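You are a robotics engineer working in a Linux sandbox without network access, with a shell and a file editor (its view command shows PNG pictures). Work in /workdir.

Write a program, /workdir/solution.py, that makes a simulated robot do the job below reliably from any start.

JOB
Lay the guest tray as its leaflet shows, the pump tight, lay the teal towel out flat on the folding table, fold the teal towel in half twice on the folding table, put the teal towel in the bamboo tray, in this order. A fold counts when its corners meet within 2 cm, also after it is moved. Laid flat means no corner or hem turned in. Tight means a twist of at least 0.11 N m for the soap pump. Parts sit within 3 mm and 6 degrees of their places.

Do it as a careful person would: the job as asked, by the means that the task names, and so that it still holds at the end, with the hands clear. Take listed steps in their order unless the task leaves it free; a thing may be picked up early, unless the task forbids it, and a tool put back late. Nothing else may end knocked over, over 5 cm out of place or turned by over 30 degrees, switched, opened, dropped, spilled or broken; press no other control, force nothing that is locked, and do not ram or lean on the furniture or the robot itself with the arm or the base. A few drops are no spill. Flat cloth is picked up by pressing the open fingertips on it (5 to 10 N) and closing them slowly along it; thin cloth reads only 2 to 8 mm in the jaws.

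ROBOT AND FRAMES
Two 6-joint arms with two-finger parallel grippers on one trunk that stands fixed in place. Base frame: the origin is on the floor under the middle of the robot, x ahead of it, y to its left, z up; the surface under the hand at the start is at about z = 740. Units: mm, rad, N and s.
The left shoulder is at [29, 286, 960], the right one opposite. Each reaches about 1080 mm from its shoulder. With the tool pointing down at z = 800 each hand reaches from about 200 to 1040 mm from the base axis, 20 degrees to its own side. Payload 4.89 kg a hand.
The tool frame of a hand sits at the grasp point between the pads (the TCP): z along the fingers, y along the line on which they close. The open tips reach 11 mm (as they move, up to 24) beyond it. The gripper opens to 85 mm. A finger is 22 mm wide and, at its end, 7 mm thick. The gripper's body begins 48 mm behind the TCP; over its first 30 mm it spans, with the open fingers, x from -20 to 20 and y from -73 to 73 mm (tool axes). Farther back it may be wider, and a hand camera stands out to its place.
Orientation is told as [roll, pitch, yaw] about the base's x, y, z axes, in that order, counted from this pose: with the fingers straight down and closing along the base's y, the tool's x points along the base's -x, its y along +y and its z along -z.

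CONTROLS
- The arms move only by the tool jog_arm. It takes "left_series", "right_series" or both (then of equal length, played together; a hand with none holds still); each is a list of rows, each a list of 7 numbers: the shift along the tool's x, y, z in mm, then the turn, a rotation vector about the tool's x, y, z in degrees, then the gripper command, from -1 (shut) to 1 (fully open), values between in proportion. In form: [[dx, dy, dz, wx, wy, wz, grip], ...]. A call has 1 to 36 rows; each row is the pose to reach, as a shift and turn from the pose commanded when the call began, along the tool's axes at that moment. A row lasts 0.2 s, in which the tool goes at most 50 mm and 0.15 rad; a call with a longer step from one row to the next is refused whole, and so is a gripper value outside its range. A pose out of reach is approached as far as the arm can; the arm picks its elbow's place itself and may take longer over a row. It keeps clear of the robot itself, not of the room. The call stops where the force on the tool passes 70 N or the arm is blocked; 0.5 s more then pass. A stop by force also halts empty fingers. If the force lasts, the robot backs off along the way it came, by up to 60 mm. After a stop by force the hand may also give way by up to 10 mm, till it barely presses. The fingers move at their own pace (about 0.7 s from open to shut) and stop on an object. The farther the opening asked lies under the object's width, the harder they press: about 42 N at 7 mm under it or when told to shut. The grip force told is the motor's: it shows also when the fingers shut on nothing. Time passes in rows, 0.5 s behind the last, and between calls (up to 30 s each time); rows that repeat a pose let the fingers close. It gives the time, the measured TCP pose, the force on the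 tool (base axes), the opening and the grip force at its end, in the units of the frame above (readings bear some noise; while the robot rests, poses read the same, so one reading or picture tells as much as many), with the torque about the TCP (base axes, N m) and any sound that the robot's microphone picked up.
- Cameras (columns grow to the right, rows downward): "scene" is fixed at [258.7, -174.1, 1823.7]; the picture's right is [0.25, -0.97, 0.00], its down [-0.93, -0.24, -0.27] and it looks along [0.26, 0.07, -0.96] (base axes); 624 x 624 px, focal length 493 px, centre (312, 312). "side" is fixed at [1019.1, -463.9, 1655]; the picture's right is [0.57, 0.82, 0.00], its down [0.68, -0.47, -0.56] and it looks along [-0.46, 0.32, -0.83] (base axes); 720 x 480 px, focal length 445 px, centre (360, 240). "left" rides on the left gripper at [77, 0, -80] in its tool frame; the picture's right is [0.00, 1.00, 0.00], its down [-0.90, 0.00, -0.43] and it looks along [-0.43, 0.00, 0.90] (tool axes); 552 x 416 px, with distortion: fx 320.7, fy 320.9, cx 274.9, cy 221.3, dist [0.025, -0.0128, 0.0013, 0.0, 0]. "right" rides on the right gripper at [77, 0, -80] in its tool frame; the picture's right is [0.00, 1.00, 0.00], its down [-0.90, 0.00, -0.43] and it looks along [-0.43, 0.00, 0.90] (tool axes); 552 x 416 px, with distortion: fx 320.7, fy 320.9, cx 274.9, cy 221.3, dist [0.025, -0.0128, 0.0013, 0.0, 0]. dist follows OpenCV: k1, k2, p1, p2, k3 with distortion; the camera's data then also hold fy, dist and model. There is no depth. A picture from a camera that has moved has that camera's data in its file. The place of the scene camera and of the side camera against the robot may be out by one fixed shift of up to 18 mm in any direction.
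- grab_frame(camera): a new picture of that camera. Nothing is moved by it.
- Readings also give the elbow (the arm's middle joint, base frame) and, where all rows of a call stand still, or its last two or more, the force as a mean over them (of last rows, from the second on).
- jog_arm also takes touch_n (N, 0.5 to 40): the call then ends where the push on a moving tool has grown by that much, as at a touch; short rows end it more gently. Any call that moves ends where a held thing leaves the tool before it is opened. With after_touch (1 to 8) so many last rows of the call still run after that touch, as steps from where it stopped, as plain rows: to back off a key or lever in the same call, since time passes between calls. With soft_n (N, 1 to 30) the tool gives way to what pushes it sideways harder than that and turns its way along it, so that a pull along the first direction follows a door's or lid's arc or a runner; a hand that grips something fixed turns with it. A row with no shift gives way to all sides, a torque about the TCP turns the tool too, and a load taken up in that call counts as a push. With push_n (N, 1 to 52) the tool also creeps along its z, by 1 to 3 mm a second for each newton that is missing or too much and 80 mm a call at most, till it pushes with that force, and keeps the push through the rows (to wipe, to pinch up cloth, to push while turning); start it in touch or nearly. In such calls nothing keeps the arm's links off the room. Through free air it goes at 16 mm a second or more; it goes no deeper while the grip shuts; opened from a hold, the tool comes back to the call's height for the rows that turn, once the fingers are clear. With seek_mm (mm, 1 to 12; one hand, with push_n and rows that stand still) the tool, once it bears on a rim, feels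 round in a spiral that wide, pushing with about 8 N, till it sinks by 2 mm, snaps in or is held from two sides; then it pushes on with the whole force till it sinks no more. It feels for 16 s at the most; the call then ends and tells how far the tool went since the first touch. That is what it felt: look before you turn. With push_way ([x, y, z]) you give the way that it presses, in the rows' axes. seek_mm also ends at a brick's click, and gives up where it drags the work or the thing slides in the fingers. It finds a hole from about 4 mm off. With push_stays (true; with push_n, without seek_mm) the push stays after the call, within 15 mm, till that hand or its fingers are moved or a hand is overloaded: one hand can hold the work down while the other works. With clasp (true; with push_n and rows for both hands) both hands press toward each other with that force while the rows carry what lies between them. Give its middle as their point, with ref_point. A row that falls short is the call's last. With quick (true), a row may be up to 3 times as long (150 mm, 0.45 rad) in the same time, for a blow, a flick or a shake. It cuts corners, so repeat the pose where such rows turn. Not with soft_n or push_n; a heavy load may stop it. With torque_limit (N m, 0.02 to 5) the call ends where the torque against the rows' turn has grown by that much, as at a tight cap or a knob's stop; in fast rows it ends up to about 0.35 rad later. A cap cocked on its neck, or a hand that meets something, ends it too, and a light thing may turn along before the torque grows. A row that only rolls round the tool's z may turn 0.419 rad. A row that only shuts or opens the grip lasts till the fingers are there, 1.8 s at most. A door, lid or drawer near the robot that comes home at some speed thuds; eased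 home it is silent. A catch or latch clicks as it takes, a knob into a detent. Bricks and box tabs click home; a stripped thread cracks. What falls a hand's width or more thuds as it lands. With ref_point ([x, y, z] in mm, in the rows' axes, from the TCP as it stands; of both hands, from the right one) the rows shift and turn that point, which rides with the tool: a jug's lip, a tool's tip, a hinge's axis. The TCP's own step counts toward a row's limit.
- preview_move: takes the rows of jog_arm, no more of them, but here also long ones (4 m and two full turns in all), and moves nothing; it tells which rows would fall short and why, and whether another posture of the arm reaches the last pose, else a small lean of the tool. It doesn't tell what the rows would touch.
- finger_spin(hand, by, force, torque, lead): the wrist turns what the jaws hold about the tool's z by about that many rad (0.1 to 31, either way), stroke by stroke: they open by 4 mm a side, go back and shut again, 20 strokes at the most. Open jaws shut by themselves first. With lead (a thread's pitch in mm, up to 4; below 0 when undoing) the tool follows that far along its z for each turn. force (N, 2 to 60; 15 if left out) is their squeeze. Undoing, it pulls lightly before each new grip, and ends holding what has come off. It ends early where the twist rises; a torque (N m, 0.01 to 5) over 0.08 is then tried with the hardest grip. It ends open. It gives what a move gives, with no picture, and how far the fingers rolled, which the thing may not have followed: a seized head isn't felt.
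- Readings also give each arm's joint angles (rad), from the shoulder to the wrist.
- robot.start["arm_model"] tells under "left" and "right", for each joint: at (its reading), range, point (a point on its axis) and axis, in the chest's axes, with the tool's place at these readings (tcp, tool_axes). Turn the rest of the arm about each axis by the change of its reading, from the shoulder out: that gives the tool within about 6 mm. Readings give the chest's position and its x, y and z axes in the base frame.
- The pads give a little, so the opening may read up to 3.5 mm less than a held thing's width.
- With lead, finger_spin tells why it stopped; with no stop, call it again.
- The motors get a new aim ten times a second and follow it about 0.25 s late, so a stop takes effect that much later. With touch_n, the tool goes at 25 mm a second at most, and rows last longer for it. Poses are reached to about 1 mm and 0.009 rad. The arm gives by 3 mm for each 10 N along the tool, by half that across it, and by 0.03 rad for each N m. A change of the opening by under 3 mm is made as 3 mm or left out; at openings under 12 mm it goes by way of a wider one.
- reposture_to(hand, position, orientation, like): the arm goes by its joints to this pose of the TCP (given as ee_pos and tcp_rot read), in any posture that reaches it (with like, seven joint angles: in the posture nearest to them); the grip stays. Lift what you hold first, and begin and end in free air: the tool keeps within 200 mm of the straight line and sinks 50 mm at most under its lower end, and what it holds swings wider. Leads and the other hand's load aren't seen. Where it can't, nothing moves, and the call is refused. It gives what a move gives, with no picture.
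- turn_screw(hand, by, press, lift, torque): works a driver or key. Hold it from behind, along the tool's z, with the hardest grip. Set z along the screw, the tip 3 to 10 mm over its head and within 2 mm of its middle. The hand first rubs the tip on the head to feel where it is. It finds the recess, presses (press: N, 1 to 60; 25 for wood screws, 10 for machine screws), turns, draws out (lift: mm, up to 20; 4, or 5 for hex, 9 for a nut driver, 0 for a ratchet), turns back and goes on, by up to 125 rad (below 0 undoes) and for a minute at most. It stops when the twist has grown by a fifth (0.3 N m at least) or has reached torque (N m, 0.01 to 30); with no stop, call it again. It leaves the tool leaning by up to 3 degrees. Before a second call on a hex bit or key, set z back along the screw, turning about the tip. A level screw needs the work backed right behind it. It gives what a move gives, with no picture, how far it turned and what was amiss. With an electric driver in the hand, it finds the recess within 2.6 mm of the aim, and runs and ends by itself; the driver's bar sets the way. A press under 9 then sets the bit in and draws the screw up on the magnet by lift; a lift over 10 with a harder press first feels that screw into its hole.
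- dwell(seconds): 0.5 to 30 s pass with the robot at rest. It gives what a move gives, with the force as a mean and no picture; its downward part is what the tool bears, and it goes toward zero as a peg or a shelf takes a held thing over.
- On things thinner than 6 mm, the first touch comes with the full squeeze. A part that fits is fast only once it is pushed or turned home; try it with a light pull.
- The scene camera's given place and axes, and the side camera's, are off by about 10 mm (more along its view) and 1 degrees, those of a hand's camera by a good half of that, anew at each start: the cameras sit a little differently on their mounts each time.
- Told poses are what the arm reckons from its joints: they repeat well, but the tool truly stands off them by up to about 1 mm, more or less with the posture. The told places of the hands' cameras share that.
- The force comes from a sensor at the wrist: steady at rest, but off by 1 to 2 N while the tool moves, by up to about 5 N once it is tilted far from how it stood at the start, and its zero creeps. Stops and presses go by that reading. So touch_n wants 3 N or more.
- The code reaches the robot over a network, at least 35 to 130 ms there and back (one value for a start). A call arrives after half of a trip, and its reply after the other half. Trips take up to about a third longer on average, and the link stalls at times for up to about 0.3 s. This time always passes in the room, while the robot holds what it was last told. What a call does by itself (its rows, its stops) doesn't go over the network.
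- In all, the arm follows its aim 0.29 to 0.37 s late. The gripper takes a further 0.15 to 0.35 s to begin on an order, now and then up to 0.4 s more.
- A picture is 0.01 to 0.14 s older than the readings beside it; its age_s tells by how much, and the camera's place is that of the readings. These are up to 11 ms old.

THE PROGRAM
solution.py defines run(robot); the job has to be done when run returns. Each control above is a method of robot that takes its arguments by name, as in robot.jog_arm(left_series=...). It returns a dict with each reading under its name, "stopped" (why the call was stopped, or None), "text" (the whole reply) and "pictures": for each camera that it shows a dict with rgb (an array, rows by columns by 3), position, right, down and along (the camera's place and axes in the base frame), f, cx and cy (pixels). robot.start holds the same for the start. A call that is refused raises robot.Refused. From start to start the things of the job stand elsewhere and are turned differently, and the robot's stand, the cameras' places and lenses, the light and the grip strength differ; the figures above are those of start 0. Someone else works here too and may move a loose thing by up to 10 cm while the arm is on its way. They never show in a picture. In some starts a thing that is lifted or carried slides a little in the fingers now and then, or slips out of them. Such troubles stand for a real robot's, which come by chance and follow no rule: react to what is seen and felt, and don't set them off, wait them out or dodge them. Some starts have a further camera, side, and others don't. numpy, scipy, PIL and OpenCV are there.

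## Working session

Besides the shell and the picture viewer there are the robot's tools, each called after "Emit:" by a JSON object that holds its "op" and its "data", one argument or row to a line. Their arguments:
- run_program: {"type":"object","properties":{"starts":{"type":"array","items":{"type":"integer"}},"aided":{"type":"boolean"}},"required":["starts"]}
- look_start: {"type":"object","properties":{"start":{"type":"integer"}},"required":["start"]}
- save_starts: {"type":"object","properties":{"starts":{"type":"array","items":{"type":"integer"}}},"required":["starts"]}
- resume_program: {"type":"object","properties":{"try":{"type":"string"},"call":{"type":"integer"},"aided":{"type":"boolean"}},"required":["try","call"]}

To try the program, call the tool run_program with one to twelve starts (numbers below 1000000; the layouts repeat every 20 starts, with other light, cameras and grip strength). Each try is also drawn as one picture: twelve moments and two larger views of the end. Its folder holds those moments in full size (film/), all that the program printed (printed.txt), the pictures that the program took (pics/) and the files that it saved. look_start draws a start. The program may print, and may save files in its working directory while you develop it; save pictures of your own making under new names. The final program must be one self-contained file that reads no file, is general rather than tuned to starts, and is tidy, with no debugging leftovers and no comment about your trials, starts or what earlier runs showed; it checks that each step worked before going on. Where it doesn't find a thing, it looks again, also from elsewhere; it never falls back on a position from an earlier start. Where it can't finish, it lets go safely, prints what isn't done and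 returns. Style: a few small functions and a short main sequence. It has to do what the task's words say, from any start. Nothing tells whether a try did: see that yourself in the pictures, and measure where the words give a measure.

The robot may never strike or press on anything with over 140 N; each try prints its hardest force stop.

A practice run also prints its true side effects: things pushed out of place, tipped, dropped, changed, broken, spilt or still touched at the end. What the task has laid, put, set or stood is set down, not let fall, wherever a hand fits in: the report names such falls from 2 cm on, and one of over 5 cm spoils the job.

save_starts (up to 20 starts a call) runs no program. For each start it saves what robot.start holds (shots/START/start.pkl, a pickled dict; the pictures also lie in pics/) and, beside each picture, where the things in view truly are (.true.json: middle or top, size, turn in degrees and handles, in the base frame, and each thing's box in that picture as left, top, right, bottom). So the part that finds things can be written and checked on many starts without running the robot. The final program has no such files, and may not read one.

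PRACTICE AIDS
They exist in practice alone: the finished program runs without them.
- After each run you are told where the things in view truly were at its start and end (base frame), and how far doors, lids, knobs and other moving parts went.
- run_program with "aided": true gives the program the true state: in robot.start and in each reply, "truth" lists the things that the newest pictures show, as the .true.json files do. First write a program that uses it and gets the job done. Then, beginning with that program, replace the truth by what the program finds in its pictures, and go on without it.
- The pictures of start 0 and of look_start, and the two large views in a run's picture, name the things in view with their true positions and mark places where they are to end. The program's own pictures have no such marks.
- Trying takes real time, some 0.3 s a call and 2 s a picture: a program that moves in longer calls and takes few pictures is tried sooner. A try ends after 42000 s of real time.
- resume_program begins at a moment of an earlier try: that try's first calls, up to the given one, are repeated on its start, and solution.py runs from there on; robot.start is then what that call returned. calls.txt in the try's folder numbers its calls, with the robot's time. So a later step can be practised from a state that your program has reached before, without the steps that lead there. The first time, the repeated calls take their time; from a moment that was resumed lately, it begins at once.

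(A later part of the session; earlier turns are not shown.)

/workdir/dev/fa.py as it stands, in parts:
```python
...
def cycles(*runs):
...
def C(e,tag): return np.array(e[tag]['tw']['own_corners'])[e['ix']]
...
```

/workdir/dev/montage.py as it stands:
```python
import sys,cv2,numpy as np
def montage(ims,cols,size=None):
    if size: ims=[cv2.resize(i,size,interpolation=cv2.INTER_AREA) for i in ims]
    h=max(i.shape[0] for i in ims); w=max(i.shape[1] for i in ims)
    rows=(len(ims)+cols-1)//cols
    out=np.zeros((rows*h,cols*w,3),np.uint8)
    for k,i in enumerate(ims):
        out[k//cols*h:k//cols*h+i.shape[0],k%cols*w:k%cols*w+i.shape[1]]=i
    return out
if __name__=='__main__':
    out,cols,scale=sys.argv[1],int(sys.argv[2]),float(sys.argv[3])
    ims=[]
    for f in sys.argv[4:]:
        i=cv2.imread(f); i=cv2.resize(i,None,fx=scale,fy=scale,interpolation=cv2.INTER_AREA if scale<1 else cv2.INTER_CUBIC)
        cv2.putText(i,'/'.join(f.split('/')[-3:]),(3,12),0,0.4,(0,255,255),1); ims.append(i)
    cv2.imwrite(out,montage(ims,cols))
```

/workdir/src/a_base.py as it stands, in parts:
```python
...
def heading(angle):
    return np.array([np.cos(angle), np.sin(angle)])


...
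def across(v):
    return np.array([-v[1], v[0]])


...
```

```bash
cd /workdir; cat src/b_view.py src/c_fit.py src/c_pump.py src/c_table.py; cat dev/fa.py dev/logs.sh; ls runs | tail -15
```

```text
# ---------------------------------------------------------------- pictures

class View:
    """An undistorted hand-camera picture; mount is the camera's measured offset (mm, rad)."""

    def __init__(self, picture, mount, shut=False):
        self.focal = np.array([picture["f"], picture.get("fy", picture["f"])])
        self.centre = np.array([picture["cx"], picture["cy"]])
        lens = np.r_[np.c_[np.diag(self.focal), self.centre], [UP]]
        height, width = picture["rgb"].shape[:2]
        maps = cv2.initUndistortRectifyMap(lens, np.array(picture.get("dist", np.zeros(5)), float), None,
                                           lens, (width, height), cv2.CV_32FC1)
        self.rgb = cv2.remap(picture["rgb"].astype(np.float32), *maps, cv2.INTER_LINEAR,
                             borderMode=cv2.BORDER_REPLICATE)
        self.told = np.array(picture["position"]), np.c_[picture["right"], picture["down"], picture["along"]]
        self.mount = mount
        column, row = maps
        aside = abs(column - width / 2)
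        fingers = (row > 262) & (aside < row - 205 if shut else aside > 100)
        self.clear = ~fingers & (np.minimum(column, row) > 2) & (column < width - 3) & (row < height - 3)

    def frame(self):
        origin, axes = self.told
        return origin + axes @ self.mount[:3], axes @ turn(self.mount[3:])

    def project(self, points):
        origin, axes = self.frame()
        seen = (points - origin) @ axes
        return seen[..., :2] / np.maximum(seen[..., 2:], 1) * self.focal + self.centre

    def scale(self, points):
        """Pixels per mm at these points."""
        origin, axes = self.frame()
        return self.focal[0] / np.maximum((points - origin) @ axes[:, 2], 1)

    def level(self, colour):
        return colour(*self.rgb.transpose(2, 0, 1))

    def on_level(self, pixels, z):
        origin, axes = self.frame()
        flat = (np.asarray(pixels, float) - self.centre) / self.focal
        rays = flat @ axes[:, :2].T + axes[:, 2]
        return origin + rays * (z - origin[2]) / np.minimum(rays[..., 2:], -0.05)

    def sample(self, image, pixels):
        """Values of an image at a 2-D array of pixels; zero outside it."""
        return cv2.remap(image.astype(np.float32), pixels.astype(np.float32), None, cv2.INTER_LINEAR)


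# ---------------------------------------------------------------- rigid things

Shape = namedtuple("Shape", "name size radius mouth colour")
TRAY = Shape("bamboo tray", (324, 226, 20), 0, 0, lambda r, g, b: r + 0.3 * g - 1.3 * b)
BOTTLE = Shape("bottle", (44, 44, 73), 3, 15, lambda r, g, b: np.minimum(g - r, 2 * (g - b)))
DISH = Shape("dish", (54, 80, 27), 1, 0, lambda r, g, b: 0.6 * np.minimum(r, np.minimum(g, b)) - np.maximum(r - g - 25, 0))
SOAP = Shape("soap", (38, 64, 22), 5, 0, lambda r, g, b: 1.3 * r - 1.9 * g + 0.6 * b)
MOUTH_RADIUS = 7.0
Edges = namedtuple("Edges", "points normals targets weights share")


def corners_of(size, inset=0.0):
    half = np.array(size) / 2
    return np.array(list(product((-1, 1), repeat=3))) * (half - inset) + UP * half[2]


def trace(view, level, points, pose, normals, reach, swell=0.0, weight=1.0):
    """Finds the steepest fall of level along each outline point's normal."""
    world = placed(points, pose)
    start = view.project(world)
    steps = np.arange(-reach - 3, reach + 3.1, 0.5)
    lines = start[:, None] + (swell * view.scale(world)[:, None] + steps)[..., None] * normals[:, None]
    values = view.sample(level, lines)
    fall = -ndimage.gaussian_filter1d(values, 2.0, axis=1, order=1)
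    rows, best = np.arange(len(fall)), fall[:, 6:-6].argmax(1) + 6
    before, peak, after = (fall[rows, best + k] for k in (-1, 0, 1))
    offset = steps[best] + 0.25 * (after - before) / np.maximum(2 * peak - before - after, 1e-6)
    visible = view.sample(view.clear, lines).min(1) > 0.99
    good = visible & (values[rows, best - 6] - values[rows, best + 6] > 10) & (peak >= np.maximum(before, after))
    return Edges(points, normals, (start * normals).sum(1) + offset, good * weight, visible)


def find_edges(view, shape, pose, reach):
    """The picture's edges near the shape's outline and, for the bottle, near its mouth."""
    own = corners_of(shape.size, shape.radius)
    pixels = view.project(placed(own, pose))
    hull = cv2.convexHull(pixels.astype(np.float32), returnPoints=False).ravel()
    points, normals = [], []
    for a, b in zip(hull, np.roll(hull, -1)):
        share = np.linspace(0.08, 0.92, int(np.clip(norm(pixels[b] - pixels[a]) / 3, 1, 30)))[:, None]
        points.append(own[a] + share * (own[b] - own[a]))
        normals.append(np.ones_like(share) * unit(-across(pixels[b] - pixels[a])))
    outline = trace(view, view.level(shape.colour), np.concatenate(points), pose, np.concatenate(normals),
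                    reach, shape.radius, 0.25 if shape.mouth else 1.0)
    if not shape.mouth:
        return outline
    ring = np.array([at(MOUTH_RADIUS * heading(a), shape.size[2] + shape.mouth) for a in np.arange(24) * np.pi / 12])
    pixels = view.project(placed(ring, pose))
    normals = np.array([unit(across(d)) for d in np.roll(pixels, 1, 0) - np.roll(pixels, -1, 0)])
    normals *= np.sign((normals * (pixels - pixels.mean(0))).sum())
    mouth = trace(view, -0.3 * view.rgb[..., 1], ring, pose, normals, min(reach, 5))
    return Edges(*map(np.concatenate, zip(outline, mouth)))


def edge_errors(view, edges, pose):
    return (view.project(placed(edges.points, pose)) * edges.normals).sum(1) - edges.targets


def fit_pose(views, shape, pose, give=0.0):
    """Refines a pose, its height only as far as give lets it; also tells what share of the outline is confirmed."""
    pose, free = np.array(pose, float), np.array([1, 1, give, 0.02])
    slack = 0 if views[0].mount.any() else 0.03 * shape.size[0] * views[0].scale(pose[:3]) + 0.5

    def errors(step, edges):
        return np.concatenate([edge_errors(v, e, pose + step * free) * e.weights for v, e in edges] + [step * 0.02])

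    for reach in np.array([8, 8, 5, 3, 2]) + slack:
        edges = [(view, find_edges(view, shape, pose, reach)) for view in views]
        pose += least_squares(errors, np.zeros(4), args=(edges,), loss="cauchy", f_scale=reach / 5, max_nfev=10).x * free
    agree = np.concatenate([(e.weights > 0) & (abs(edge_errors(v, e, pose)) < 1.4 + slack) for v, e in edges])
    return pose, agree.sum() / max(sum(e.share.sum() for _, e in edges), (0.4 if shape is TRAY else 0.75) * len(agree))


def blobs(view, shape, foot):
    """Rough poses of the patches that have the shape's colour and size."""
    level = cv2.GaussianBlur(view.level(shape.colour), (0, 0), 1.2)
    size, found = np.array(shape.size[:2]), []
    for cut in np.linspace(np.percentile(level, 30), level[view.clear].max(), 10)[-2:0:-1]:
        patches = cv2.morphologyEx(np.uint8((level > cut) & view.clear), cv2.MORPH_OPEN, np.ones((5, 5)))
        for contour in cv2.findContours(patches, cv2.RETR_EXTERNAL, cv2.CHAIN_APPROX_SIMPLE)[0]:
            flat = view.on_level(contour[:, 0], foot + shape.size[2] * 0.6)[:, :2]
            middle, sides, angle = cv2.minAreaRect(flat.astype(np.float32))
            for quarter in (0, 1):
                extra = np.roll(sides, quarter) - size
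                pose = np.r_[middle, foot, wrap(np.radians(angle + 90 * quarter), np.pi)]
                new = all(norm((pose - other) * [1, 1, 0, 30]) > 6 for other in found)
                if new and np.all((extra > -0.22 * size) & (extra < 0.1 * size + 0.7 * shape.size[2])):
                    found.append(pose)
    return found


def detect(view, shape, foot, guess=None):
    """The shape's pose in one picture, or None."""
    fits = [] if guess is None else [fit_pose([view], shape, guess)]
    if not fits or fits[0][1] < 0.7:
        fits += [fit_pose([view], shape, pose) for pose in blobs(view, shape, foot)]
    pose, share = max(fits, key=lambda fit: fit[1], default=(None, 0))
    return pose if share > 0.55 else None


def calibrate(views, things):
    """Fits the views' shared camera mount together with the poses of things, a list of (shape, pose)."""
    mount, scale = views[0].mount, np.array([1, 1, 1, 0.002, 0.002, 0.002])
    poses = np.array([pose for _, pose in things])

    def errors(x, edges):
        mount[:], poses[:, [0, 1, 3]] = x[:6] * scale, x[6:].reshape(-1, 3) * [1, 1, 0.01]
        return np.concatenate([edge_errors(v, e, poses[k]) * e.weights for v, k, e in edges] + [x[:6] * 0.15])

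    for reach in (14, 9, 5, 3, 2):
        edges = [(v, k, find_edges(v, shape, poses[k], reach)) for v in views for k, (shape, _) in enumerate(things)]
        start = np.r_[mount / scale, (poses[:, [0, 1, 3]] / [1, 1, 0.01]).ravel()]
        errors(least_squares(errors, start, args=(edges,), loss="cauchy", f_scale=reach / 5, max_nfev=12).x, edges)
    agree = np.concatenate([((e.weights > 0) & (abs(edge_errors(v, e, poses[k])) < 1))[e.share] for v, k, e in edges])
    return poses, agree.mean()


# ---------------------------------------------------------------- the pump

Pump = namedtuple("Pump", "tip axis spout")
PUMP_RINGS, SPOUT = ((15.0, 70.0), (8.5, 94.0)), 88.5


def whiteness(view):
    return np.log(cv2.GaussianBlur(view.rgb.min(2), (0, 0), 0.6) + 25)


def direction(azimuth, elevation):
    return np.stack([np.cos(azimuth) * np.cos(elevation), np.sin(azimuth) * np.cos(elevation), np.sin(elevation)], -1)


def slopes(view):
    grey = np.log(cv2.GaussianBlur(view.rgb.mean(2), (0, 0), 0.7) + 40)
    return np.dstack([cv2.Sobel(grey, cv2.CV_32F, *order, scale=1 / 8) for order in ((1, 0), (0, 1))])


def edge_strength(view, slope, points, normals):
    """How clearly the picture has an edge, of either sign, across each normal."""
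    pixels = view.project(points)
    normal = view.project(points + normals) - pixels
    along = abs((view.sample(slope, pixels) * normal).sum(-1)) / norm(normal, axis=-1)
    return np.minimum(along / 0.08, 1) * view.sample(view.clear, pixels)


def lying_score(view, white, slope, guesses):
    """How well each guess (tip x, y, z, azimuth and elevation toward the head) shows a white tube on a chrome collar."""
    tip, axis = guesses[:, None, :3], direction(guesses[:, 3], guesses[:, 4])[:, None]
    side = np.cross(axis, tip - view.frame()[0])
    side /= norm(side, axis=2, keepdims=True)

    def spots(lengths, offsets):
        pairs = np.array(list(product(lengths, offsets)))
        return tip + axis * pairs[:, :1] + side * pairs[:, 1:]

    lengths = np.r_[-2, 2, 7:48:5]
    tube = view.sample(white, view.project(spots(lengths, (-10, -4, -1.2, 1.2, 4, 10)))).reshape(len(tip), -1, 6)
    core = tube[..., 2:4].mean(2)
    ridge = np.tanh(np.minimum(tube[..., 2] - tube[..., 1], tube[..., 3] - tube[..., 4]) / 0.3)
    ridge[:, 0] = np.tanh((core[:, 1] - core[:, 0]) / 0.25)
    ridge = (ridge * view.sample(view.clear, view.project(spots(lengths, [0])))).mean(1)
    alone = np.clip((core - tube[..., [0, 5]].max(2))[:, 3:].mean(1) / 0.25, 0, 1)
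    stripes = edge_strength(view, slope, spots((57, 65), range(-12, 13, 4)), side).mean(1)
    head = edge_strength(view, slope, spots((86, 91), (-8, -4, 0, 4, 8)), side).mean(1)
    collar = view.sample(white, view.project(spots((56, 61, 66), range(-12, 13, 3))))
    grey = np.clip((np.median(core, 1) - np.median(collar, 1)) / 0.4, 0, 1)
    return ridge * np.prod([0.3 + 0.7 * np.minimum(sign, 1) for sign in (alone, stripes / 0.4, head / 0.4, grey)], 0)


def climb(score, start, spread, rounds=14):
    """Maximises a score of many guesses at once by sampling round the best ones."""
    random, centre, spread = np.random.default_rng(0), np.array(start, float), np.array(spread, float)
    for _ in range(rounds):
        guesses = centre + spread * random.standard_normal((600, len(centre)))
        best = guesses[np.argsort(score(guesses))[-25:]]
        centre, spread = best.mean(0), 0.7 * best.std(0) + 0.3 * spread
    return centre, score(centre[None])[0]


def table_grid(middle, half, step):
    span = np.arange(-half, half + 1, step)
    return np.stack(np.meshgrid(span + middle[0], span + middle[1], indexing="ij"), -1).astype(float)


def peaks(score, window, count):
    rows, columns = np.nonzero(score == ndimage.maximum_filter(score, window))
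    return [(rows[k], columns[k]) for k in np.argsort(-score[rows, columns])[:count]]


def tube_ends(view, middle, limit):
    """The pixels of both ends of whatever looks most like the white tube round middle."""
    grid = table_grid(middle, 240, 1.5)
    pixels = view.project(np.insert(grid, 2, TABLE + 25, axis=2))
    white, clear = view.sample(whiteness(view), pixels), view.sample(view.clear, pixels) * (grid[..., 0] < limit)
    angles, scores = np.arange(32) * np.pi / 16, []
    for angle in angles:
        def moved(image, ahead, aside):
            way = (ahead * heading(angle) + aside * across(heading(angle))) / 1.5
            return cv2.warpAffine(image, np.c_[np.eye(2), -way[::-1]], image.shape[::-1])
        ridge = np.clip(white - np.maximum(moved(white, 0, 6), moved(white, 0, -6)), -0.1, 0.35) * clear
        scores.append(sum(moved(ridge, ahead, 0) for ahead in range(3, 44, 5))
                      + 2 * np.clip(moved(white, 3, 0) - moved(white, -4, 0), -0.1, 0.35) * clear)
    scores = np.array(scores)
    ends = [[at(grid[i, j] + length * heading(angles[scores[:, i, j].argmax()]), TABLE + 25) for length in (0, 50)]
            for i, j in peaks(scores.max(0), 21, 6)]
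    return view.project(np.array(ends + [pair[::-1] for pair in ends]))


def tube_guesses(view, ends):
    """The ways in which a tube can lie so that the picture shows it between these two pixels."""
    guesses = []
    for low, high in product(range(3, 70, 4), range(12, 50, 6)):
        tip = view.on_level(ends[0], TABLE + low)
        axis = unit(view.on_level(ends[1], TABLE + high) - tip)
        guesses.append(np.r_[tip, bearing(axis), np.arcsin(axis[2])])
    return np.array(guesses)


def find_spout(views, tip, axis, near=np.zeros(3)):
    """The way in which the spout points, within 25 degrees of near if that is given."""
    angles, first = np.radians(np.arange(360))[:, None, None], unit(np.cross(axis, [1, 0, 0.01]))
    spokes = np.cos(angles) * first + np.sin(angles) * np.cross(axis, first)
    strength = np.zeros((5, 360))
    for view in views:
        slope, sides = slopes(view), np.cross(spokes, tip + SPOUT * axis - view.frame()[0])
        sides /= norm(sides, axis=2, keepdims=True)
        for row, side in product(range(5), (-2.3, 2.3)):
            points = tip + (SPOUT + row - 2) * axis + spokes * np.arange(13, 28, 2)[:, None] + side * sides
            strength[row] += edge_strength(view, slope, points, sides).mean(1)
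    strength = ndimage.gaussian_filter1d(strength, 3, mode="wrap").max(0)
    return spokes[np.argmax(strength * (spokes[:, 0] @ near >= 0.9 * norm(near))), 0]


def lying_pump(views, middle, limit):
    """The pump if it lies near middle, no farther ahead than limit, with a score from 0 to 1."""
    maps = [(view, whiteness(view), slopes(view)) for view in views]

    def score(guesses):
        heights = guesses[:, 2:3] + np.sin(guesses[:, 4:]) * (0, 61, 88) - TABLE
        senseless = np.maximum((1, 13, 6) - heights, heights - (90, 50, 60)).clip(0).sum(1) + (guesses[:, 0] - limit).clip(0)
        return np.mean([lying_score(*each, guesses) for each in maps], 0) - senseless / 15

    groups = [tube_guesses(view, ends) for view in views for ends in tube_ends(view, middle, limit)]
    found = [climb(score, group[score(group).argmax()], (4, 4, 6, 0.08, 0.12), 2) for group in groups]
    found = [climb(score, guess, (3, 3, 5, 0.06, 0.12)) for guess, _ in sorted(found, key=lambda pair: -pair[1])[:4]]
    best, value = max(found, key=lambda pair: pair[1])
    tip, axis = best[:3], direction(*best[3:])
    return Pump(tip, axis, find_spout(views, tip, axis)), value


def standing_pump(views, middle, foot, half):
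    """The pump if it stands near middle with its tip at the height foot, with a score from 0 to 1."""
    maps = [slopes(view) for view in views]
    outward = direction(np.arange(16) * np.pi / 8, np.zeros(16))
    rings = np.concatenate([outward * radius + UP * (foot + height) for radius, height in PUMP_RINGS])
    normals = np.tile(outward, (len(PUMP_RINGS), 1))

    def score(places):
        points = np.insert(places, 2, 0, axis=1)[:, None] + rings
        return np.mean([edge_strength(v, m, points, normals) - 0.5 * edge_strength(v, m, points, np.cross(normals, UP))
                        for v, m in zip(views, maps)], (0, 2))

    grid = table_grid(middle, half, 2.5)
    coarse = np.array([score(row) for row in grid])
    best, value = max((climb(score, grid[peak], (2, 2), 4) for peak in peaks(coarse, 9, 3)), key=lambda pair: pair[1])
    return Pump(at(best, foot), UP, find_spout(views, at(best, foot), UP)), value


# ---------------------------------------------------------------- the table top

CELL = 4.0
CELLS = table_grid((650, 0), 720, CELL)


def tints(view):
    """Each pixel's log red/green, log blue/green and log brightness."""
    red, green, blue = np.log(cv2.GaussianBlur(view.rgb, (0, 0), 1.0) + 4).transpose(2, 0, 1)
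    return np.dstack([red - green, blue - green, green])


def table_tint(tint):
    """The commonest bluish grey among these tints."""
    span = np.arange(-0.35, 0.36, 0.01)
    counts = np.histogram2d(tint[:, 0], tint[:, 1], [span, span])[0] * (span[None, 1:] > span[1:, None])
    best = span[list(peaks(ndimage.gaussian_filter(counts, 2), 5, 1)[0])] + 0.005
    return np.median(tint[norm(tint[:, :2] - best, axis=1) < 0.05], 0)


def bare_cells(view):
    """The cells in which this picture shows the bare table."""
    pixels = view.project(np.insert(CELLS, 2, TABLE, axis=2))
    tint, seen = view.sample(tints(view), pixels), view.sample(view.clear, pixels) > 0.99
    tint -= table_tint(tint[seen])
    blue = ndimage.uniform_filter(tint[..., 1] - tint[..., 0], 3)
    green = ndimage.uniform_filter(tint[..., 1] + tint[..., 0], 3)
    return seen & (blue > -0.09) & (blue < 0.2) & (abs(green) < 0.16) & (tint[..., 2] < 0.35) & (tint[..., 2] > -0.7)


def bare_table(views):
    """The largest stretch of bare table in these pictures."""
    cells = ndimage.binary_opening(np.any([bare_cells(view) for view in views], 0), iterations=2)
    labels, count = ndimage.label(cells)
    return labels == 1 + np.argmax(np.bincount(labels.ravel(), minlength=count + 2)[1:])


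def room(cells):
    """Each cell's distance from the nearest cell that is not among cells."""
    return ndimage.distance_transform_edt(cells) * CELL
import pickle,glob,sys,cv2,numpy as np
for f in 'a_base b_view c_fit c_pump c_table d_rig h_outline'.split(): exec(open(f'/workdir/src/{f}.py').read())
def mkview(t):
    told,mount,focal,centre,png,clear=t
    v=View.__new__(View); v.told,v.mount,v.focal,v.centre=told,mount,focal,centre
    v.rgb=cv2.imdecode(png,1).astype(np.float32); v.clear=np.unpackbits(clear)[:416*552].reshape(416,552)>0; return v
def cycles(*runs):
    out=[]
    for run in runs:
      for d in sorted(glob.glob(f'/workdir/runs/{run}_start*'),key=lambda s:int(s.split('start')[1])):
        try: S=pickle.load(open(d+'/shots.pkl','rb'))
        except FileNotFoundError: continue
        D=pickle.load(open(d+'/data.pkl','rb'))
        for c in sorted({s['cycle'] for s in S}):
            e={s['tag']:s for s in S if s['cycle']==c}; e['name']=f"{d.split('start')[1]}.{c}"
            t0=min(s['t'] for s in S if s['cycle']==c)
            e['flat']=[x for x in D if x['t']<t0][-1]
            for x in D:
                if x.get('cycle')==c: e[x['act']]=x
            for x in D: x.pop('views',None); x.pop('ims',None)
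            C=np.array(e['flat']['tw']['own_corners'])[:,:2]; m=C.mean(0)
            e['ix']=[int(np.argmax((C-m)@d)) for d in ((-1,-1),(1,-1),(1,1),(-1,1))]  # NR FR FL NL
            out.append(e)
    return out
def C(e,tag): return np.array(e[tag]['tw']['own_corners'])[e['ix']]
if __name__=='__main__':
    R=lambda x:np.round(x).astype(int).tolist()
    for e in cycles(*sys.argv[1:]):
        s=e['name'].ljust(5)
        if 'fold1' in e:
            w=e['1A']['way']; F=np.c_[w,-across(w)]  # along way (toward robot), left
            c=C(e,'fold1')[:,:2]; s+=f" v{e['fold1'].get('variant')} R{R((c[1]-c[0])@F)} L{R((c[2]-c[3])@F)}"
            s+=f" unroll {R([(c[1]-e['1C']['pos']['right'][:2])@w,(c[2]-e['1C']['pos']['left'][:2])@w])} w{[e['1C']['width'][h] for h in HANDS[::-1]]}"
            a=C(e,'1A'); s+=f" zA{R(a[1:3,2]-870)}"
        if 'fold2' in e:
            w=e['2A']['way']; F=np.c_[across(w),w]; c=C(e,'fold2')[:,:2]
            s+=f" | AL{R((c[2]-c[3])@F)} AR{R((c[1]-c[3])@F)} BR{R((c[0]-c[3])@F)} max {max(norm(p-q) for p,q in combinations(c,2)):.0f} w{e['2C']['width']['right']}"
        print(s)
#!/bin/bash
# usage: logs.sh RUN [egrep pattern] [width]
for d in $(ls -d /workdir/runs/$1_start* | sort -V); do echo "== ${d##*/}"; grep -v "^{" $d/log.txt | grep -E "${2:-.}" | cut -c1-${3:-150}; done
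033_start6
033_start7
033_start9
034_start1
034_start11
034_start12
034_start13
034_start16
034_start17
034_start19
034_start3
034_start5
034_start6
034_start7
034_start8
```

```bash
cd /workdir/dev; cat > fh.py <<'EOF'
from fa import *
R=lambda x:np.round(x).astype(int).tolist()
sp=lambda c:max(norm(p-q) for p,q in combinations(c,2))
rows=[]
for e in cycles(*sys.argv[1:]):
    s=e['name'].ljust(5)
    if 'fold1' in e:
        w=e['1C']['way']; F=np.c_[w,-across(w)]  # along way (toward robot), left
        c=C(e,'fold1')[:,:2]; s+=f" R{R((c[1]-c[0])@F)} L{R((c[2]-c[3])@F)}"
        lo,up=e['fold1']['lower'],e['fold1']['upper']
        s+=f" est R{R((up['right']-lo['right'])@F)} L{R((up['left']-lo['left'])@F)}"
    if 'fold2' in e:
        w=e['2B']['way']; F=np.c_[across(w),w]; c=C(e,'fold2')[:,:2]; p=e['fold2']['pile']
        s+=f" | AL{R((c[2]-c[3])@F)} AR{R((c[1]-c[3])@F)} BR{R((c[0]-c[3])@F)} max {sp(c):.0f} est {R((p[1:]-p[0])@F)} {sp(p):.0f}"
    if 'tray' in e:
        c=C(e,'tray')[:,:2]; t=e['3top']['tray']; F=np.c_[-heading(t[3]),across(heading(t[3]))]
        s+=f" | tray AL{R((c[2]-c[3])@F)} AR{R((c[1]-c[3])@F)} BR{R((c[0]-c[3])@F)} max {sp(c):.0f}"
    print(s)
EOF
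python3 fh.py 034; ./logs.sh 034 "trouble" 150
```

```text
1.0   R[3, 12] L[-1, 9] est R[1, 13] L[-2, 10] | AL[-1, 8] AR[2, 1] BR[-2, -2] max 10 est [[-2, 10], [2, 9], [2, 2]] 10 | tray AL[-2, 6] AR[2, 2] BR[-2, 1] max 6
1.1   R[13, 17] L[-9, 20] est R[11, 14] L[-10, 18] | AL[-4, 19] AR[2, 7] BR[-19, 3] max 22 est [[-9, 19], [-6, 11], [-18, 3]] 21 | tray AL[-3, 18] AR[1, 4] BR[-17, 3] max 21
1.2   R[5, 11] L[-2, 16] est R[10, 13] L[-4, 13] | AL[0, 15] AR[1, 9] BR[-3, 3] max 15 est [[-4, 13], [6, 9], [-4, 1]] 14 | tray AL[-4, -4] AR[1, -12] BR[-3, -15] max 15
3.0   R[-4, 6] L[-1, 2] est R[-6, 8] L[-2, 7] | AL[2, 1] AR[-4, 15] BR[-4, 2] max 16 est [[-2, 7], [-11, 21], [-5, 8]] 24 | tray AL[4, -1] AR[-2, 16] BR[3, 5] max 17
3.1   R[3, 7] L[-3, 13] est R[6, 11] L[-5, 14] | AL[-1, 12] AR[-1, 11] BR[-1, -2] max 14 est [[-4, 14], [4, 10], [-3, -1]] 15 | tray AL[0, 5] AR[-1, 6] BR[3, -8] max 15
3.2   R[6, 11] L[-5, 11] est R[7, 5] L[-6, 13] | AL[-3, 10] AR[-7, 4] BR[-12, -9] max 21 est [[-6, 13], [-3, 7], [-10, -8]] 22 | tray AL[-5, 9] AR[-6, 4] BR[-10, -6] max 16
5.0   R[5, 9] L[0, 2] est R[2, 7] L[-5, 6] | AL[2, 2] AR[-1, 15] BR[-5, 2] max 15 est [[-5, 6], [-6, 18], [-7, 5]] 19 | tray AL[3, -1] AR[0, 16] BR[1, 3] max 17
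5.1   R[0, 0] L[0, 7] est R[-4, 5] L[-4, 9] | AL[1, 6] AR[-8, 15] BR[-2, -3] max 19 est [[-4, 9], [-10, 15], [-7, -1]] 18 | tray AL[3, -1] AR[-3, 8] BR[5, -8] max 17
5.2   R[1, 7] L[-1, 8] est R[-2, 8] L[-6, 10] | AL[-1, 8] AR[-5, 4] BR[-11, -11] max 22 est [[-6, 10], [-12, 3], [-10, -10]] 20 | tray AL[-2, 5] AR[-4, 6] BR[-4, -8] max 14
6.0   R[3, 14] L[-1, 8] est R[-2, 12] L[-2, 11] | AL[-1, 7] AR[-3, 6] BR[-4, 2] max 7 est [[-2, 11], [-5, 11], [-3, 2]] 12 | tray AL[-3, 2] AR[-4, 3] BR[-5, -1] max 5
6.1   R[1, 6] L[-3, 13] est R[-1, 5] L[-3, 11] | AL[-1, 10] AR[-6, 13] BR[-7, -3] max 16 est [[-2, 11], [-6, 13], [-5, -3]] 16 | tray AL[1, 3] AR[-3, 6] BR[-4, -9] max 16
6.2   R[5, 7] L[-2, 13] est R[2, 7] L[-2, 16] | AL[-2, 11] AR[-4, 8] BR[-7, -4] max 16 est [[-2, 16], [-3, 12], [-5, -1]] 18 | tray AL[-2, 7] AR[-4, 7] BR[-5, -4] max 11
6.3   R[7, 10] L[-2, 15] est R[5, 10] L[-3, 12] | AL[-2, 13] AR[-3, 9] BR[-8, 1] max 13 est [[-3, 13], [0, 12], [-6, 1]] 13 | tray AL[-3, 11] AR[-4, 10] BR[-9, 1] max 11
7.0   R[9, 11] L[-1, 5] est R[14, 12] L[-1, 7] | AL[-3, 7] AR[5, 2] BR[-4, -5] max 12 est [[-1, 7], [12, 9], [-3, -1]] 17 | tray AL[-3, 3] AR[3, 1] BR[-3, -6] max 9
8.0   R[0, 15] L[-7, 8] est R[-2, 18] L[-7, 11] | AL[-4, 8] AR[-10, 8] BR[-8, 5] max 13 est [[-7, 11], [-5, 6], [-4, 3]] 13 | tray AL[-3, 0] AR[-9, 2] BR[-8, -1] max 9
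8.1   R[0, 6] L[1, 10] est R[-2, 7] L[-4, 12] | AL[2, 9] AR[-3, 4] BR[-6, -4] max 15 est [[-4, 12], [-8, 12], [-6, -2]] 15 | tray AL[-1, 0] AR[-2, -11] BR[1, -22] max 22
8.2   R[3, 9] L[-3, 6] est R[1, 10] L[-2, 8] | AL[-4, 5] AR[-2, 1] BR[-3, -5] max 10 est [[-2, 8], [0, 10], [0, -1]] 11 | tray AL[-3, 3] AR[-1, 0] BR[-1, -5] max 8
11.0  R[3, 6] L[-2, 6] est R[1, 9] L[-1, 9] | AL[0, 5] AR[-10, -3] BR[-14, -18] max 27 est [[-1, 9], [-9, -5], [-10, -17]] 28 | tray AL[-1, 3] AR[-10, -9] BR[-10, -23] max 27
11.1  R[17, 9] L[-7, 3] est R[15, 9] L[-8, 11] | AL[-5, 4] AR[-7, 4] BR[-27, -13] max 30 est [[-8, 11], [-7, 4], [-22, -9]] 25 | tray AL[-6, -2] AR[-7, -4] BR[-24, -20] max 31
11.2  R[-1, 12] L[8, 6] est R[-5, 10] L[9, 6] | AL[9, 5] AR[-1, 6] BR[0, -3] max 12 est [[9, 6], [0, 8], [5, -3]] 12 | tray AL[5, -6] AR[-2, -4] BR[0, -15] max 15
12.0  R[1, 11] L[3, 4] est R[-1, 3] L[1, 7] | AL[4, 4] AR[0, 3] BR[0, -10] max 15 est [[1, 7], [-3, 17], [-2, -1]] 18 | tray AL[1, -6] AR[-1, -9] BR[-2, -23] max 23
12.1  R[7, 9] L[-2, 7] est R[3, 8] L[-1, 7] | AL[-2, 7] AR[2, 5] BR[-4, -8] max 15 est [[-1, 7], [-3, 9], [-6, -4]] 13 | tray AL[-5, 2] AR[-4, 1] BR[-6, -14] max 16
12.2  R[3, 9] L[6, 5] est R[2, 9] L[6, 8] | AL[7, 5] AR[0, 19] BR[-5, 9] max 19 est [[6, 8], [-2, 22], [-4, 10]] 22 | tray AL[7, 0] AR[-1, 16] BR[-2, 6] max 18
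13.0  R[20, 17] L[-1, 9] est R[19, 18] L[-1, 8] | AL[2, 9] AR[9, 3] BR[-10, 6] max 19 est [[-1, 9], [11, 4], [-9, 0]] 20 | tray AL[1, 7] AR[13, -1] BR[-6, 0] max 19
13.1  R[1, 8] L[-2, 12] est R[1, 9] L[-4, 12] | AL[-1, 10] AR[-5, 13] BR[-5, 0] max 14 est [[-4, 12], [-4, 12], [-4, 0]] 12 | tray AL[1, 2] AR[-3, 6] BR[1, -8] max 15
13.2  R[-5, 9] L[8, -2] est R[-7, 8] L[9, 2] | AL[9, -1] AR[-2, 18] BR[6, 8] max 21 est [[9, 2], [2, 22], [9, 9]] 22 | tray AL[8, -7] AR[0, 12] BR[10, -3] max 21
16.0  R[-7, 2] L[-2, 9] est R[-8, 5] L[-1, 9] | AL[-2, 8] AR[-1, 17] BR[3, 1] max 17 est [[-1, 9], [-5, 24], [3, 7]] 24 | tray AL[0, 1] AR[3, 5] BR[10, -17] max 23
16.1  R[17, 11] L[-1, 4] est R[16, 12] L[1, 7] | AL[-1, 7] AR[10, -3] BR[-5, -7] max 16 est [[1, 6], [11, 5], [-6, -4]] 19 | tray AL[-2, 6] AR[9, -2] BR[-3, -6] max 14
17.0  R[27, 14] L[2, 3] est R[22, 16] L[-1, 6]
17.1  R[24, 15] L[-4, 11] est R[22, 17] L[-7, 13] | AL[-3, 11] AR[6, 4] BR[-17, 4] max 23 est [[-7, 14], [8, 9], [-14, 4]] 23 | tray AL[-4, 11] AR[8, -1] BR[-14, 3] max 22
19.0  R[7, 11] L[2, 8] est R[5, 11] L[1, 8] | AL[2, 8] AR[-2, 12] BR[-7, 0] max 13 est [[1, 8], [0, 9], [-5, -1]] 12 | tray AL[0, 6] AR[-5, 10] BR[-7, -3] max 12
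19.1  R[8, 8] L[-1, 13] est R[5, 10] L[0, 11] | AL[0, 12] AR[-2, 13] BR[-7, 3] max 13 est [[0, 11], [2, 12], [-3, 1]] 12 | tray AL[-2, 8] AR[-4, 11] BR[-7, 2] max 11
19.2  R[1, 6] L[-3, 5] est R[2, 6] L[-5, 8] | AL[-4, 4] AR[-7, 6] BR[-4, -10] max 16 est [[-5, 8], [-1, 8], [-3, -6]] 15 | tray AL[-3, 3] AR[-8, 7] BR[-1, -8] max 17
== 034_start1
== 034_start3
 739.9 trouble the fingers did not get the cloth
 762.3 trouble the fingers did not get the cloth
== 034_start5
 651.1 trouble stopped in row 5 (left hand): the held thing left the tool; the commanded pose is now the measured one
== 034_start6
== 034_start7
1263.7 trouble the towel does not come to lie flat
== 034_start8
== 034_start11
 415.2 trouble stopped in row 3 (right hand): the held thing left the tool; the commanded pose is now the measured one
== 034_start12
== 034_start13
== 034_start16
 356.3 trouble stopped in row 13 (right hand): the held thing left the tool; the commanded pose is now the measured one
 390.6 trouble the fingers did not get the cloth
== 034_start17
 243.0 trouble the fingers did not get the cloth
 313.2 trouble stopped in row 3 (right hand): the held thing left the tool; the commanded pose is now the measured one
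== 034_start19
 590.6 trouble stopped in row 12 (right hand): the held thing left the tool; the commanded pose is now the measured one
```

```bash
cd /workdir/dev; cat plot.py fc.py fg.py; ./logs.sh 034 "flat\?|stretch|pinched|trouble" 130 | sed -n '/start7$/,/start8$/p' | tail -50
```

```text
import pickle,glob,sys,cv2,numpy as np
from montage import montage
run=sys.argv[1]; only=sys.argv[2].split(',') if len(sys.argv)>2 and sys.argv[2] else None; size=int(sys.argv[3]) if len(sys.argv)>3 else 220
ims=[]
for d in sorted(glob.glob(f'/workdir/runs/{run}_start*'),key=lambda s:int(s.split('start')[1])):
    s=d.split('start')[1]
    if only and s not in only: continue
    try: D=pickle.load(open(d+'/data.pkl','rb'))
    except FileNotFoundError: continue
    for k,e in enumerate(D):
        a,b=e['ims']; n=a.shape[0]; y=np.arange(n)[None,:]*1.5-300+e['spot'][1]
        im=np.where((((y>e['outline'][:,1].mean())&a.any(2))|~b.any(2))[...,None],a,b)[::-1,::-1,::-1].copy()
        px=lambda p:tuple(int(v) for v in (n-1-(np.array(p[:2])-e['spot']+300)/1.5)[::-1])
        for i,c in enumerate(e['tw']['own_corners']): cv2.circle(im,px(c),5,(0,0,255),-1); cv2.putText(im,str(i),px(np.array(c[:2])+[0,-8]),0,0.6,(255,255,255),2)
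        for p in e.get('pair',[]): cv2.arrowedLine(im,px(p[0]-30*p[1]),px(p[0]+25*p[1]),(0,255,255),3)
        im=cv2.resize(im[30:-30,30:-30],(size,size),interpolation=cv2.INTER_AREA)
        cv2.putText(im,f"{s}.{k} {e['tw']['lies_open']} {e.get('act')}",(2,14),0,0.5,(0,255,255),1); ims.append(im)
cv2.imwrite('/workdir/view/a.png',montage(ims,1560//size)); print(len(ims))
from fa import *
from montage import montage
run,names,tags,scale=sys.argv[1],sys.argv[2].split(','),sys.argv[3].split(','),float(sys.argv[4]); mark=len(sys.argv)>5
ims=[]
E={e['name']:e for e in cycles(run)}
for n in names:
    e=E[n]
    for t in tags:
        tag,h=t[:-1],{'l':'left','r':'right'}[t[-1]]
        v=mkview(e[tag]['views'][h]); im=np.uint8(v.rgb)[...,::-1].copy()
        if mark:
            for k,p in enumerate(v.project(C(e,tag))): cv2.circle(im,tuple(int(x) for x in p),3,[(0,0,255),(0,255,255),(255,0,255),(255,0,0)][k],-1)
        im=cv2.resize(im,None,fx=scale,fy=scale,interpolation=cv2.INTER_AREA); cv2.putText(im,n+' '+t,(2,14),0,0.5,(0,255,255),1); ims.append(im)
cv2.imwrite('/workdir/view/a.png',montage(ims,len(tags)))
from fa import *
rows=[];seq=[]
for run in sys.argv[1:]:
  for d in sorted(glob.glob(f'/workdir/runs/{run}_start*')):
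    D=pickle.load(open(d+'/data.pkl','rb')); s=''
    for a,b in zip(D,D[1:]):
        s+={1:'d',2:'s','flat':'F','fold1':'1','fold2':'2 ','tray':'T '}[a['act']]+('%d'%min(9,a['tw']['lies_open']*10) if a['act'] in(1,2) else '')
        if a['act']==2 and b['tw']['lies_open']>0.95:
            p=a['pair']; way=np.sign(across(p[1][0]-p[0][0])@(p[0][1]+p[1][1]))
            c=np.array(b['tw']['own_corners'])[:,:2]
            rows.append([way,*(c.mean(0)-b['spot']),c[:,0].min()-b['spot'][0],c[:,0].max()-b['spot'][0]])
    print(d.split('/')[-1],s)
r=np.array(rows)
for w in (1,-1): print(w,(r[:,0]==w).sum(),r[r[:,0]==w].mean(0).round(),r[r[:,0]==w].std(0).round())
 531.9 pinched [(np.float64(767.0), 4.8), (np.float64(767.0), 4.1)]
 543.2 stretched 278.4 [3.2, 3.6]
 558.2 flat? 4 [290.9, 293.22, 293.54, 298.39] 1.03 3.35 0.0 6.9
 578.1 pinched [(np.float64(766.9), 7.1), (np.float64(766.7), 5.3)]
 610.2 pinched [(np.float64(768.3), 10.9)]
 650.8 pinched [(np.float64(772.3), 13.9)]
 674.3 pinched [(np.float64(781.6), 12.1)]
 704.0 flat? 2 [155.65, 166.36, 105.47, 220.86] 0.33 48.37 0.41 0.0
 715.8 pinched [(np.float64(773.0), 6.8), (np.float64(769.3), 4.1)]
 723.0 stretched 213.81 [6.0, 4.1]
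 737.4 flat? 4 [199.37, 223.98, 136.55, 275.65] 0.51 30.06 0.37 27.56
 753.6 pinched [(np.float64(769.8), 6.8), (np.float64(767.1), 3.6)]
 762.2 stretched 257.41 [6.0, 3.6]
 776.9 flat? 4 [216.82, 226.52, 136.01, 290.77] 0.54 36.19 0.0 11.27
 789.4 pinched [(np.float64(770.2), 4.8), (np.float64(767.0), 3.6)]
 797.5 stretched 272.2 [4.4, 3.2]
 812.4 flat? 4 [295.76, 301.66, 294.46, 286.2] 1.02 7.45 0.06 0.0
 827.6 pinched [(np.float64(767.0), 4.4), (np.float64(766.6), 4.1)]
 838.3 stretched 262.91 [4.4, 3.6]
 852.7 flat? 4 [260.68, 288.06, 261.9, 301.53] 0.92 0.92 -0.01 4.07
 865.7 pinched [(np.float64(769.3), 6.8), (np.float64(768.7), 7.1)]
 874.9 stretched 280.3 [4.1, 6.5]
 889.4 flat? 4 [253.67, 291.1, 262.01, 291.52] 0.9 11.52 -0.0 0.0
 901.3 pinched [(np.float64(767.5), 6.8), (np.float64(768.8), 5.3)]
 909.1 stretched 252.6 [5.6, 4.8]
 924.0 flat? 4 [235.28, 292.7, 295.52, 288.48] 0.93 31.7 -0.03 0.0
 935.2 pinched [(np.float64(766.6), 4.4), (np.float64(771.2), 6.8)]
 945.1 stretched 365.51 [4.1, 4.8]
 959.2 flat? 2 [332.72, 192.14, 282.38, 23.72] 0.44 58.38 -0.76 15.16
 973.8 pinched [(np.float64(766.7), 4.8), (np.float64(766.9), 4.1)]
 984.8 stretched 265.0 [4.4, 3.6]
 999.4 flat? 4 [291.37, 284.93, 295.27, 302.42] 1.03 5.35 -0.03 0.0
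1014.0 pinched [(np.float64(767.2), 4.4)]
1037.2 flat? 2 [193.81, 161.35, 178.69, 238.06] 0.42 118.75 0.54 56.1
1052.6 pinched [(np.float64(771.7), 9.2)]
1075.4 flat? 3 [308.93, 108.76, 249.9, 71.86] 0.39 2.6 0.39 52.45
1091.2 pinched [(np.float64(769.9), 5.6), (np.float64(771.1), 8.0)]
1103.6 stretched 329.91 [5.3, 6.0]
1118.8 flat? 2 [82.16, 306.3, 49.59, 323.08] 0.44 28.87 0.62 0.0
1130.9 pinched [(np.float64(768.3), 3.6), (np.float64(769.7), 8.3)]
1138.0 stretched 233.2 [3.2, 7.7]
1152.7 flat? 4 [207.66, 289.88, 294.08, 287.14] 0.85 19.37 -0.13 0.0
1168.1 pinched [(np.float64(766.9), 4.1), (np.float64(766.5), 4.8)]
1178.6 stretched 266.9 [3.6, 4.4]
1193.4 flat? 4 [289.06, 290.88, 295.04, 302.41] 1.03 4.19 0.03 0.0
1207.9 pinched [(np.float64(767.6), 4.4)]
1230.3 flat? 2 [292.95, 122.26, 225.3, 151.03] 0.5 74.95 0.24 55.39
1246.3 pinched [(np.float64(769.3), 4.4)]
1263.7 trouble the towel does not come to lie flat
== 034_start8
```

```bash
cd /workdir/dev; python3 fg.py 034; python3 plot.py 034 7 220; grep spot ../runs/034_start*/log.txt | cut -c1-100 | awk '!s[$1]++'
```

```text
034_start1 s2s5F12 T s3s6s6F12 T s4s5s5s6F12 
034_start11 s2s5s4F12 T d2s2s5s5s8F12 T d2d3s4s9F12 
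034_start12 s2s5s9F12 T s4s4F12 T s3s5s4s4s9F12 
034_start13 s2s5s8F12 T s3s5s3F12 T d2s2s8s9F12 
034_start16 s2s4s9F12 T s3d1d1s4d4s4s6s9F12 
034_start17 s2s5s9F1s5s5s5s5d5s5s3s3s3d3s4s7s8F12 
034_start19 s2s5s8F12 T s4s5s5F12 T s4d1d2s3s9F12 
034_start3 s2s5s9F12 T s3s4s6F12 T s3s3s3s3s7s7s7F12 
034_start5 s2s4s7s9F12 T s3s7F12 T d2s2s2F12 
034_start6 s2s6F12 T s4F12 T s4s6F12 T s4F12 
034_start7 s2s6d6s3d7s4s6s4d9d4d3s3s9F12 T s3s5s5s9s8s8s9s4d9d4s4s4s8d9
034_start8 s2s5s8F12 T s3s4F12 T s4s4F12 
1 20 [   1.   -3.    2. -157.  151.] [ 0.  4. 14.  6.  4.]
-1 24 [  -1.   -0.    0. -154.  156.] [ 0.  8. 14.  9. 10.]
32
../runs/034_start1/log.txt:  48.7 spot [618.0, 64.0] 165.75
../runs/034_start11/log.txt:  49.9 spot [474.0, -72.0] 168.05
../runs/034_start12/log.txt:  50.5 spot [582.0, 64.0] 180.0
../runs/034_start13/log.txt:  46.8 spot [618.0, -12.0] 164.0
../runs/034_start16/log.txt:  50.7 spot [502.0, -48.0] 200.0
../runs/034_start17/log.txt:  52.5 spot [506.0, -64.0] 200.0
../runs/034_start19/log.txt:  46.9 spot [526.0, 104.0] 172.0
../runs/034_start3/log.txt:  45.8 spot [542.0, -108.0] 188.0
../runs/034_start5/log.txt:  46.6 spot [486.0, -56.0] 180.0
../runs/034_start6/log.txt:  46.8 spot [430.0, 72.0] 172.05
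../runs/034_start7/log.txt:  45.4 spot [570.0, 48.0] 168.0
../runs/034_start8/log.txt:  49.7 spot [490.0, -52.0] 184.0
```

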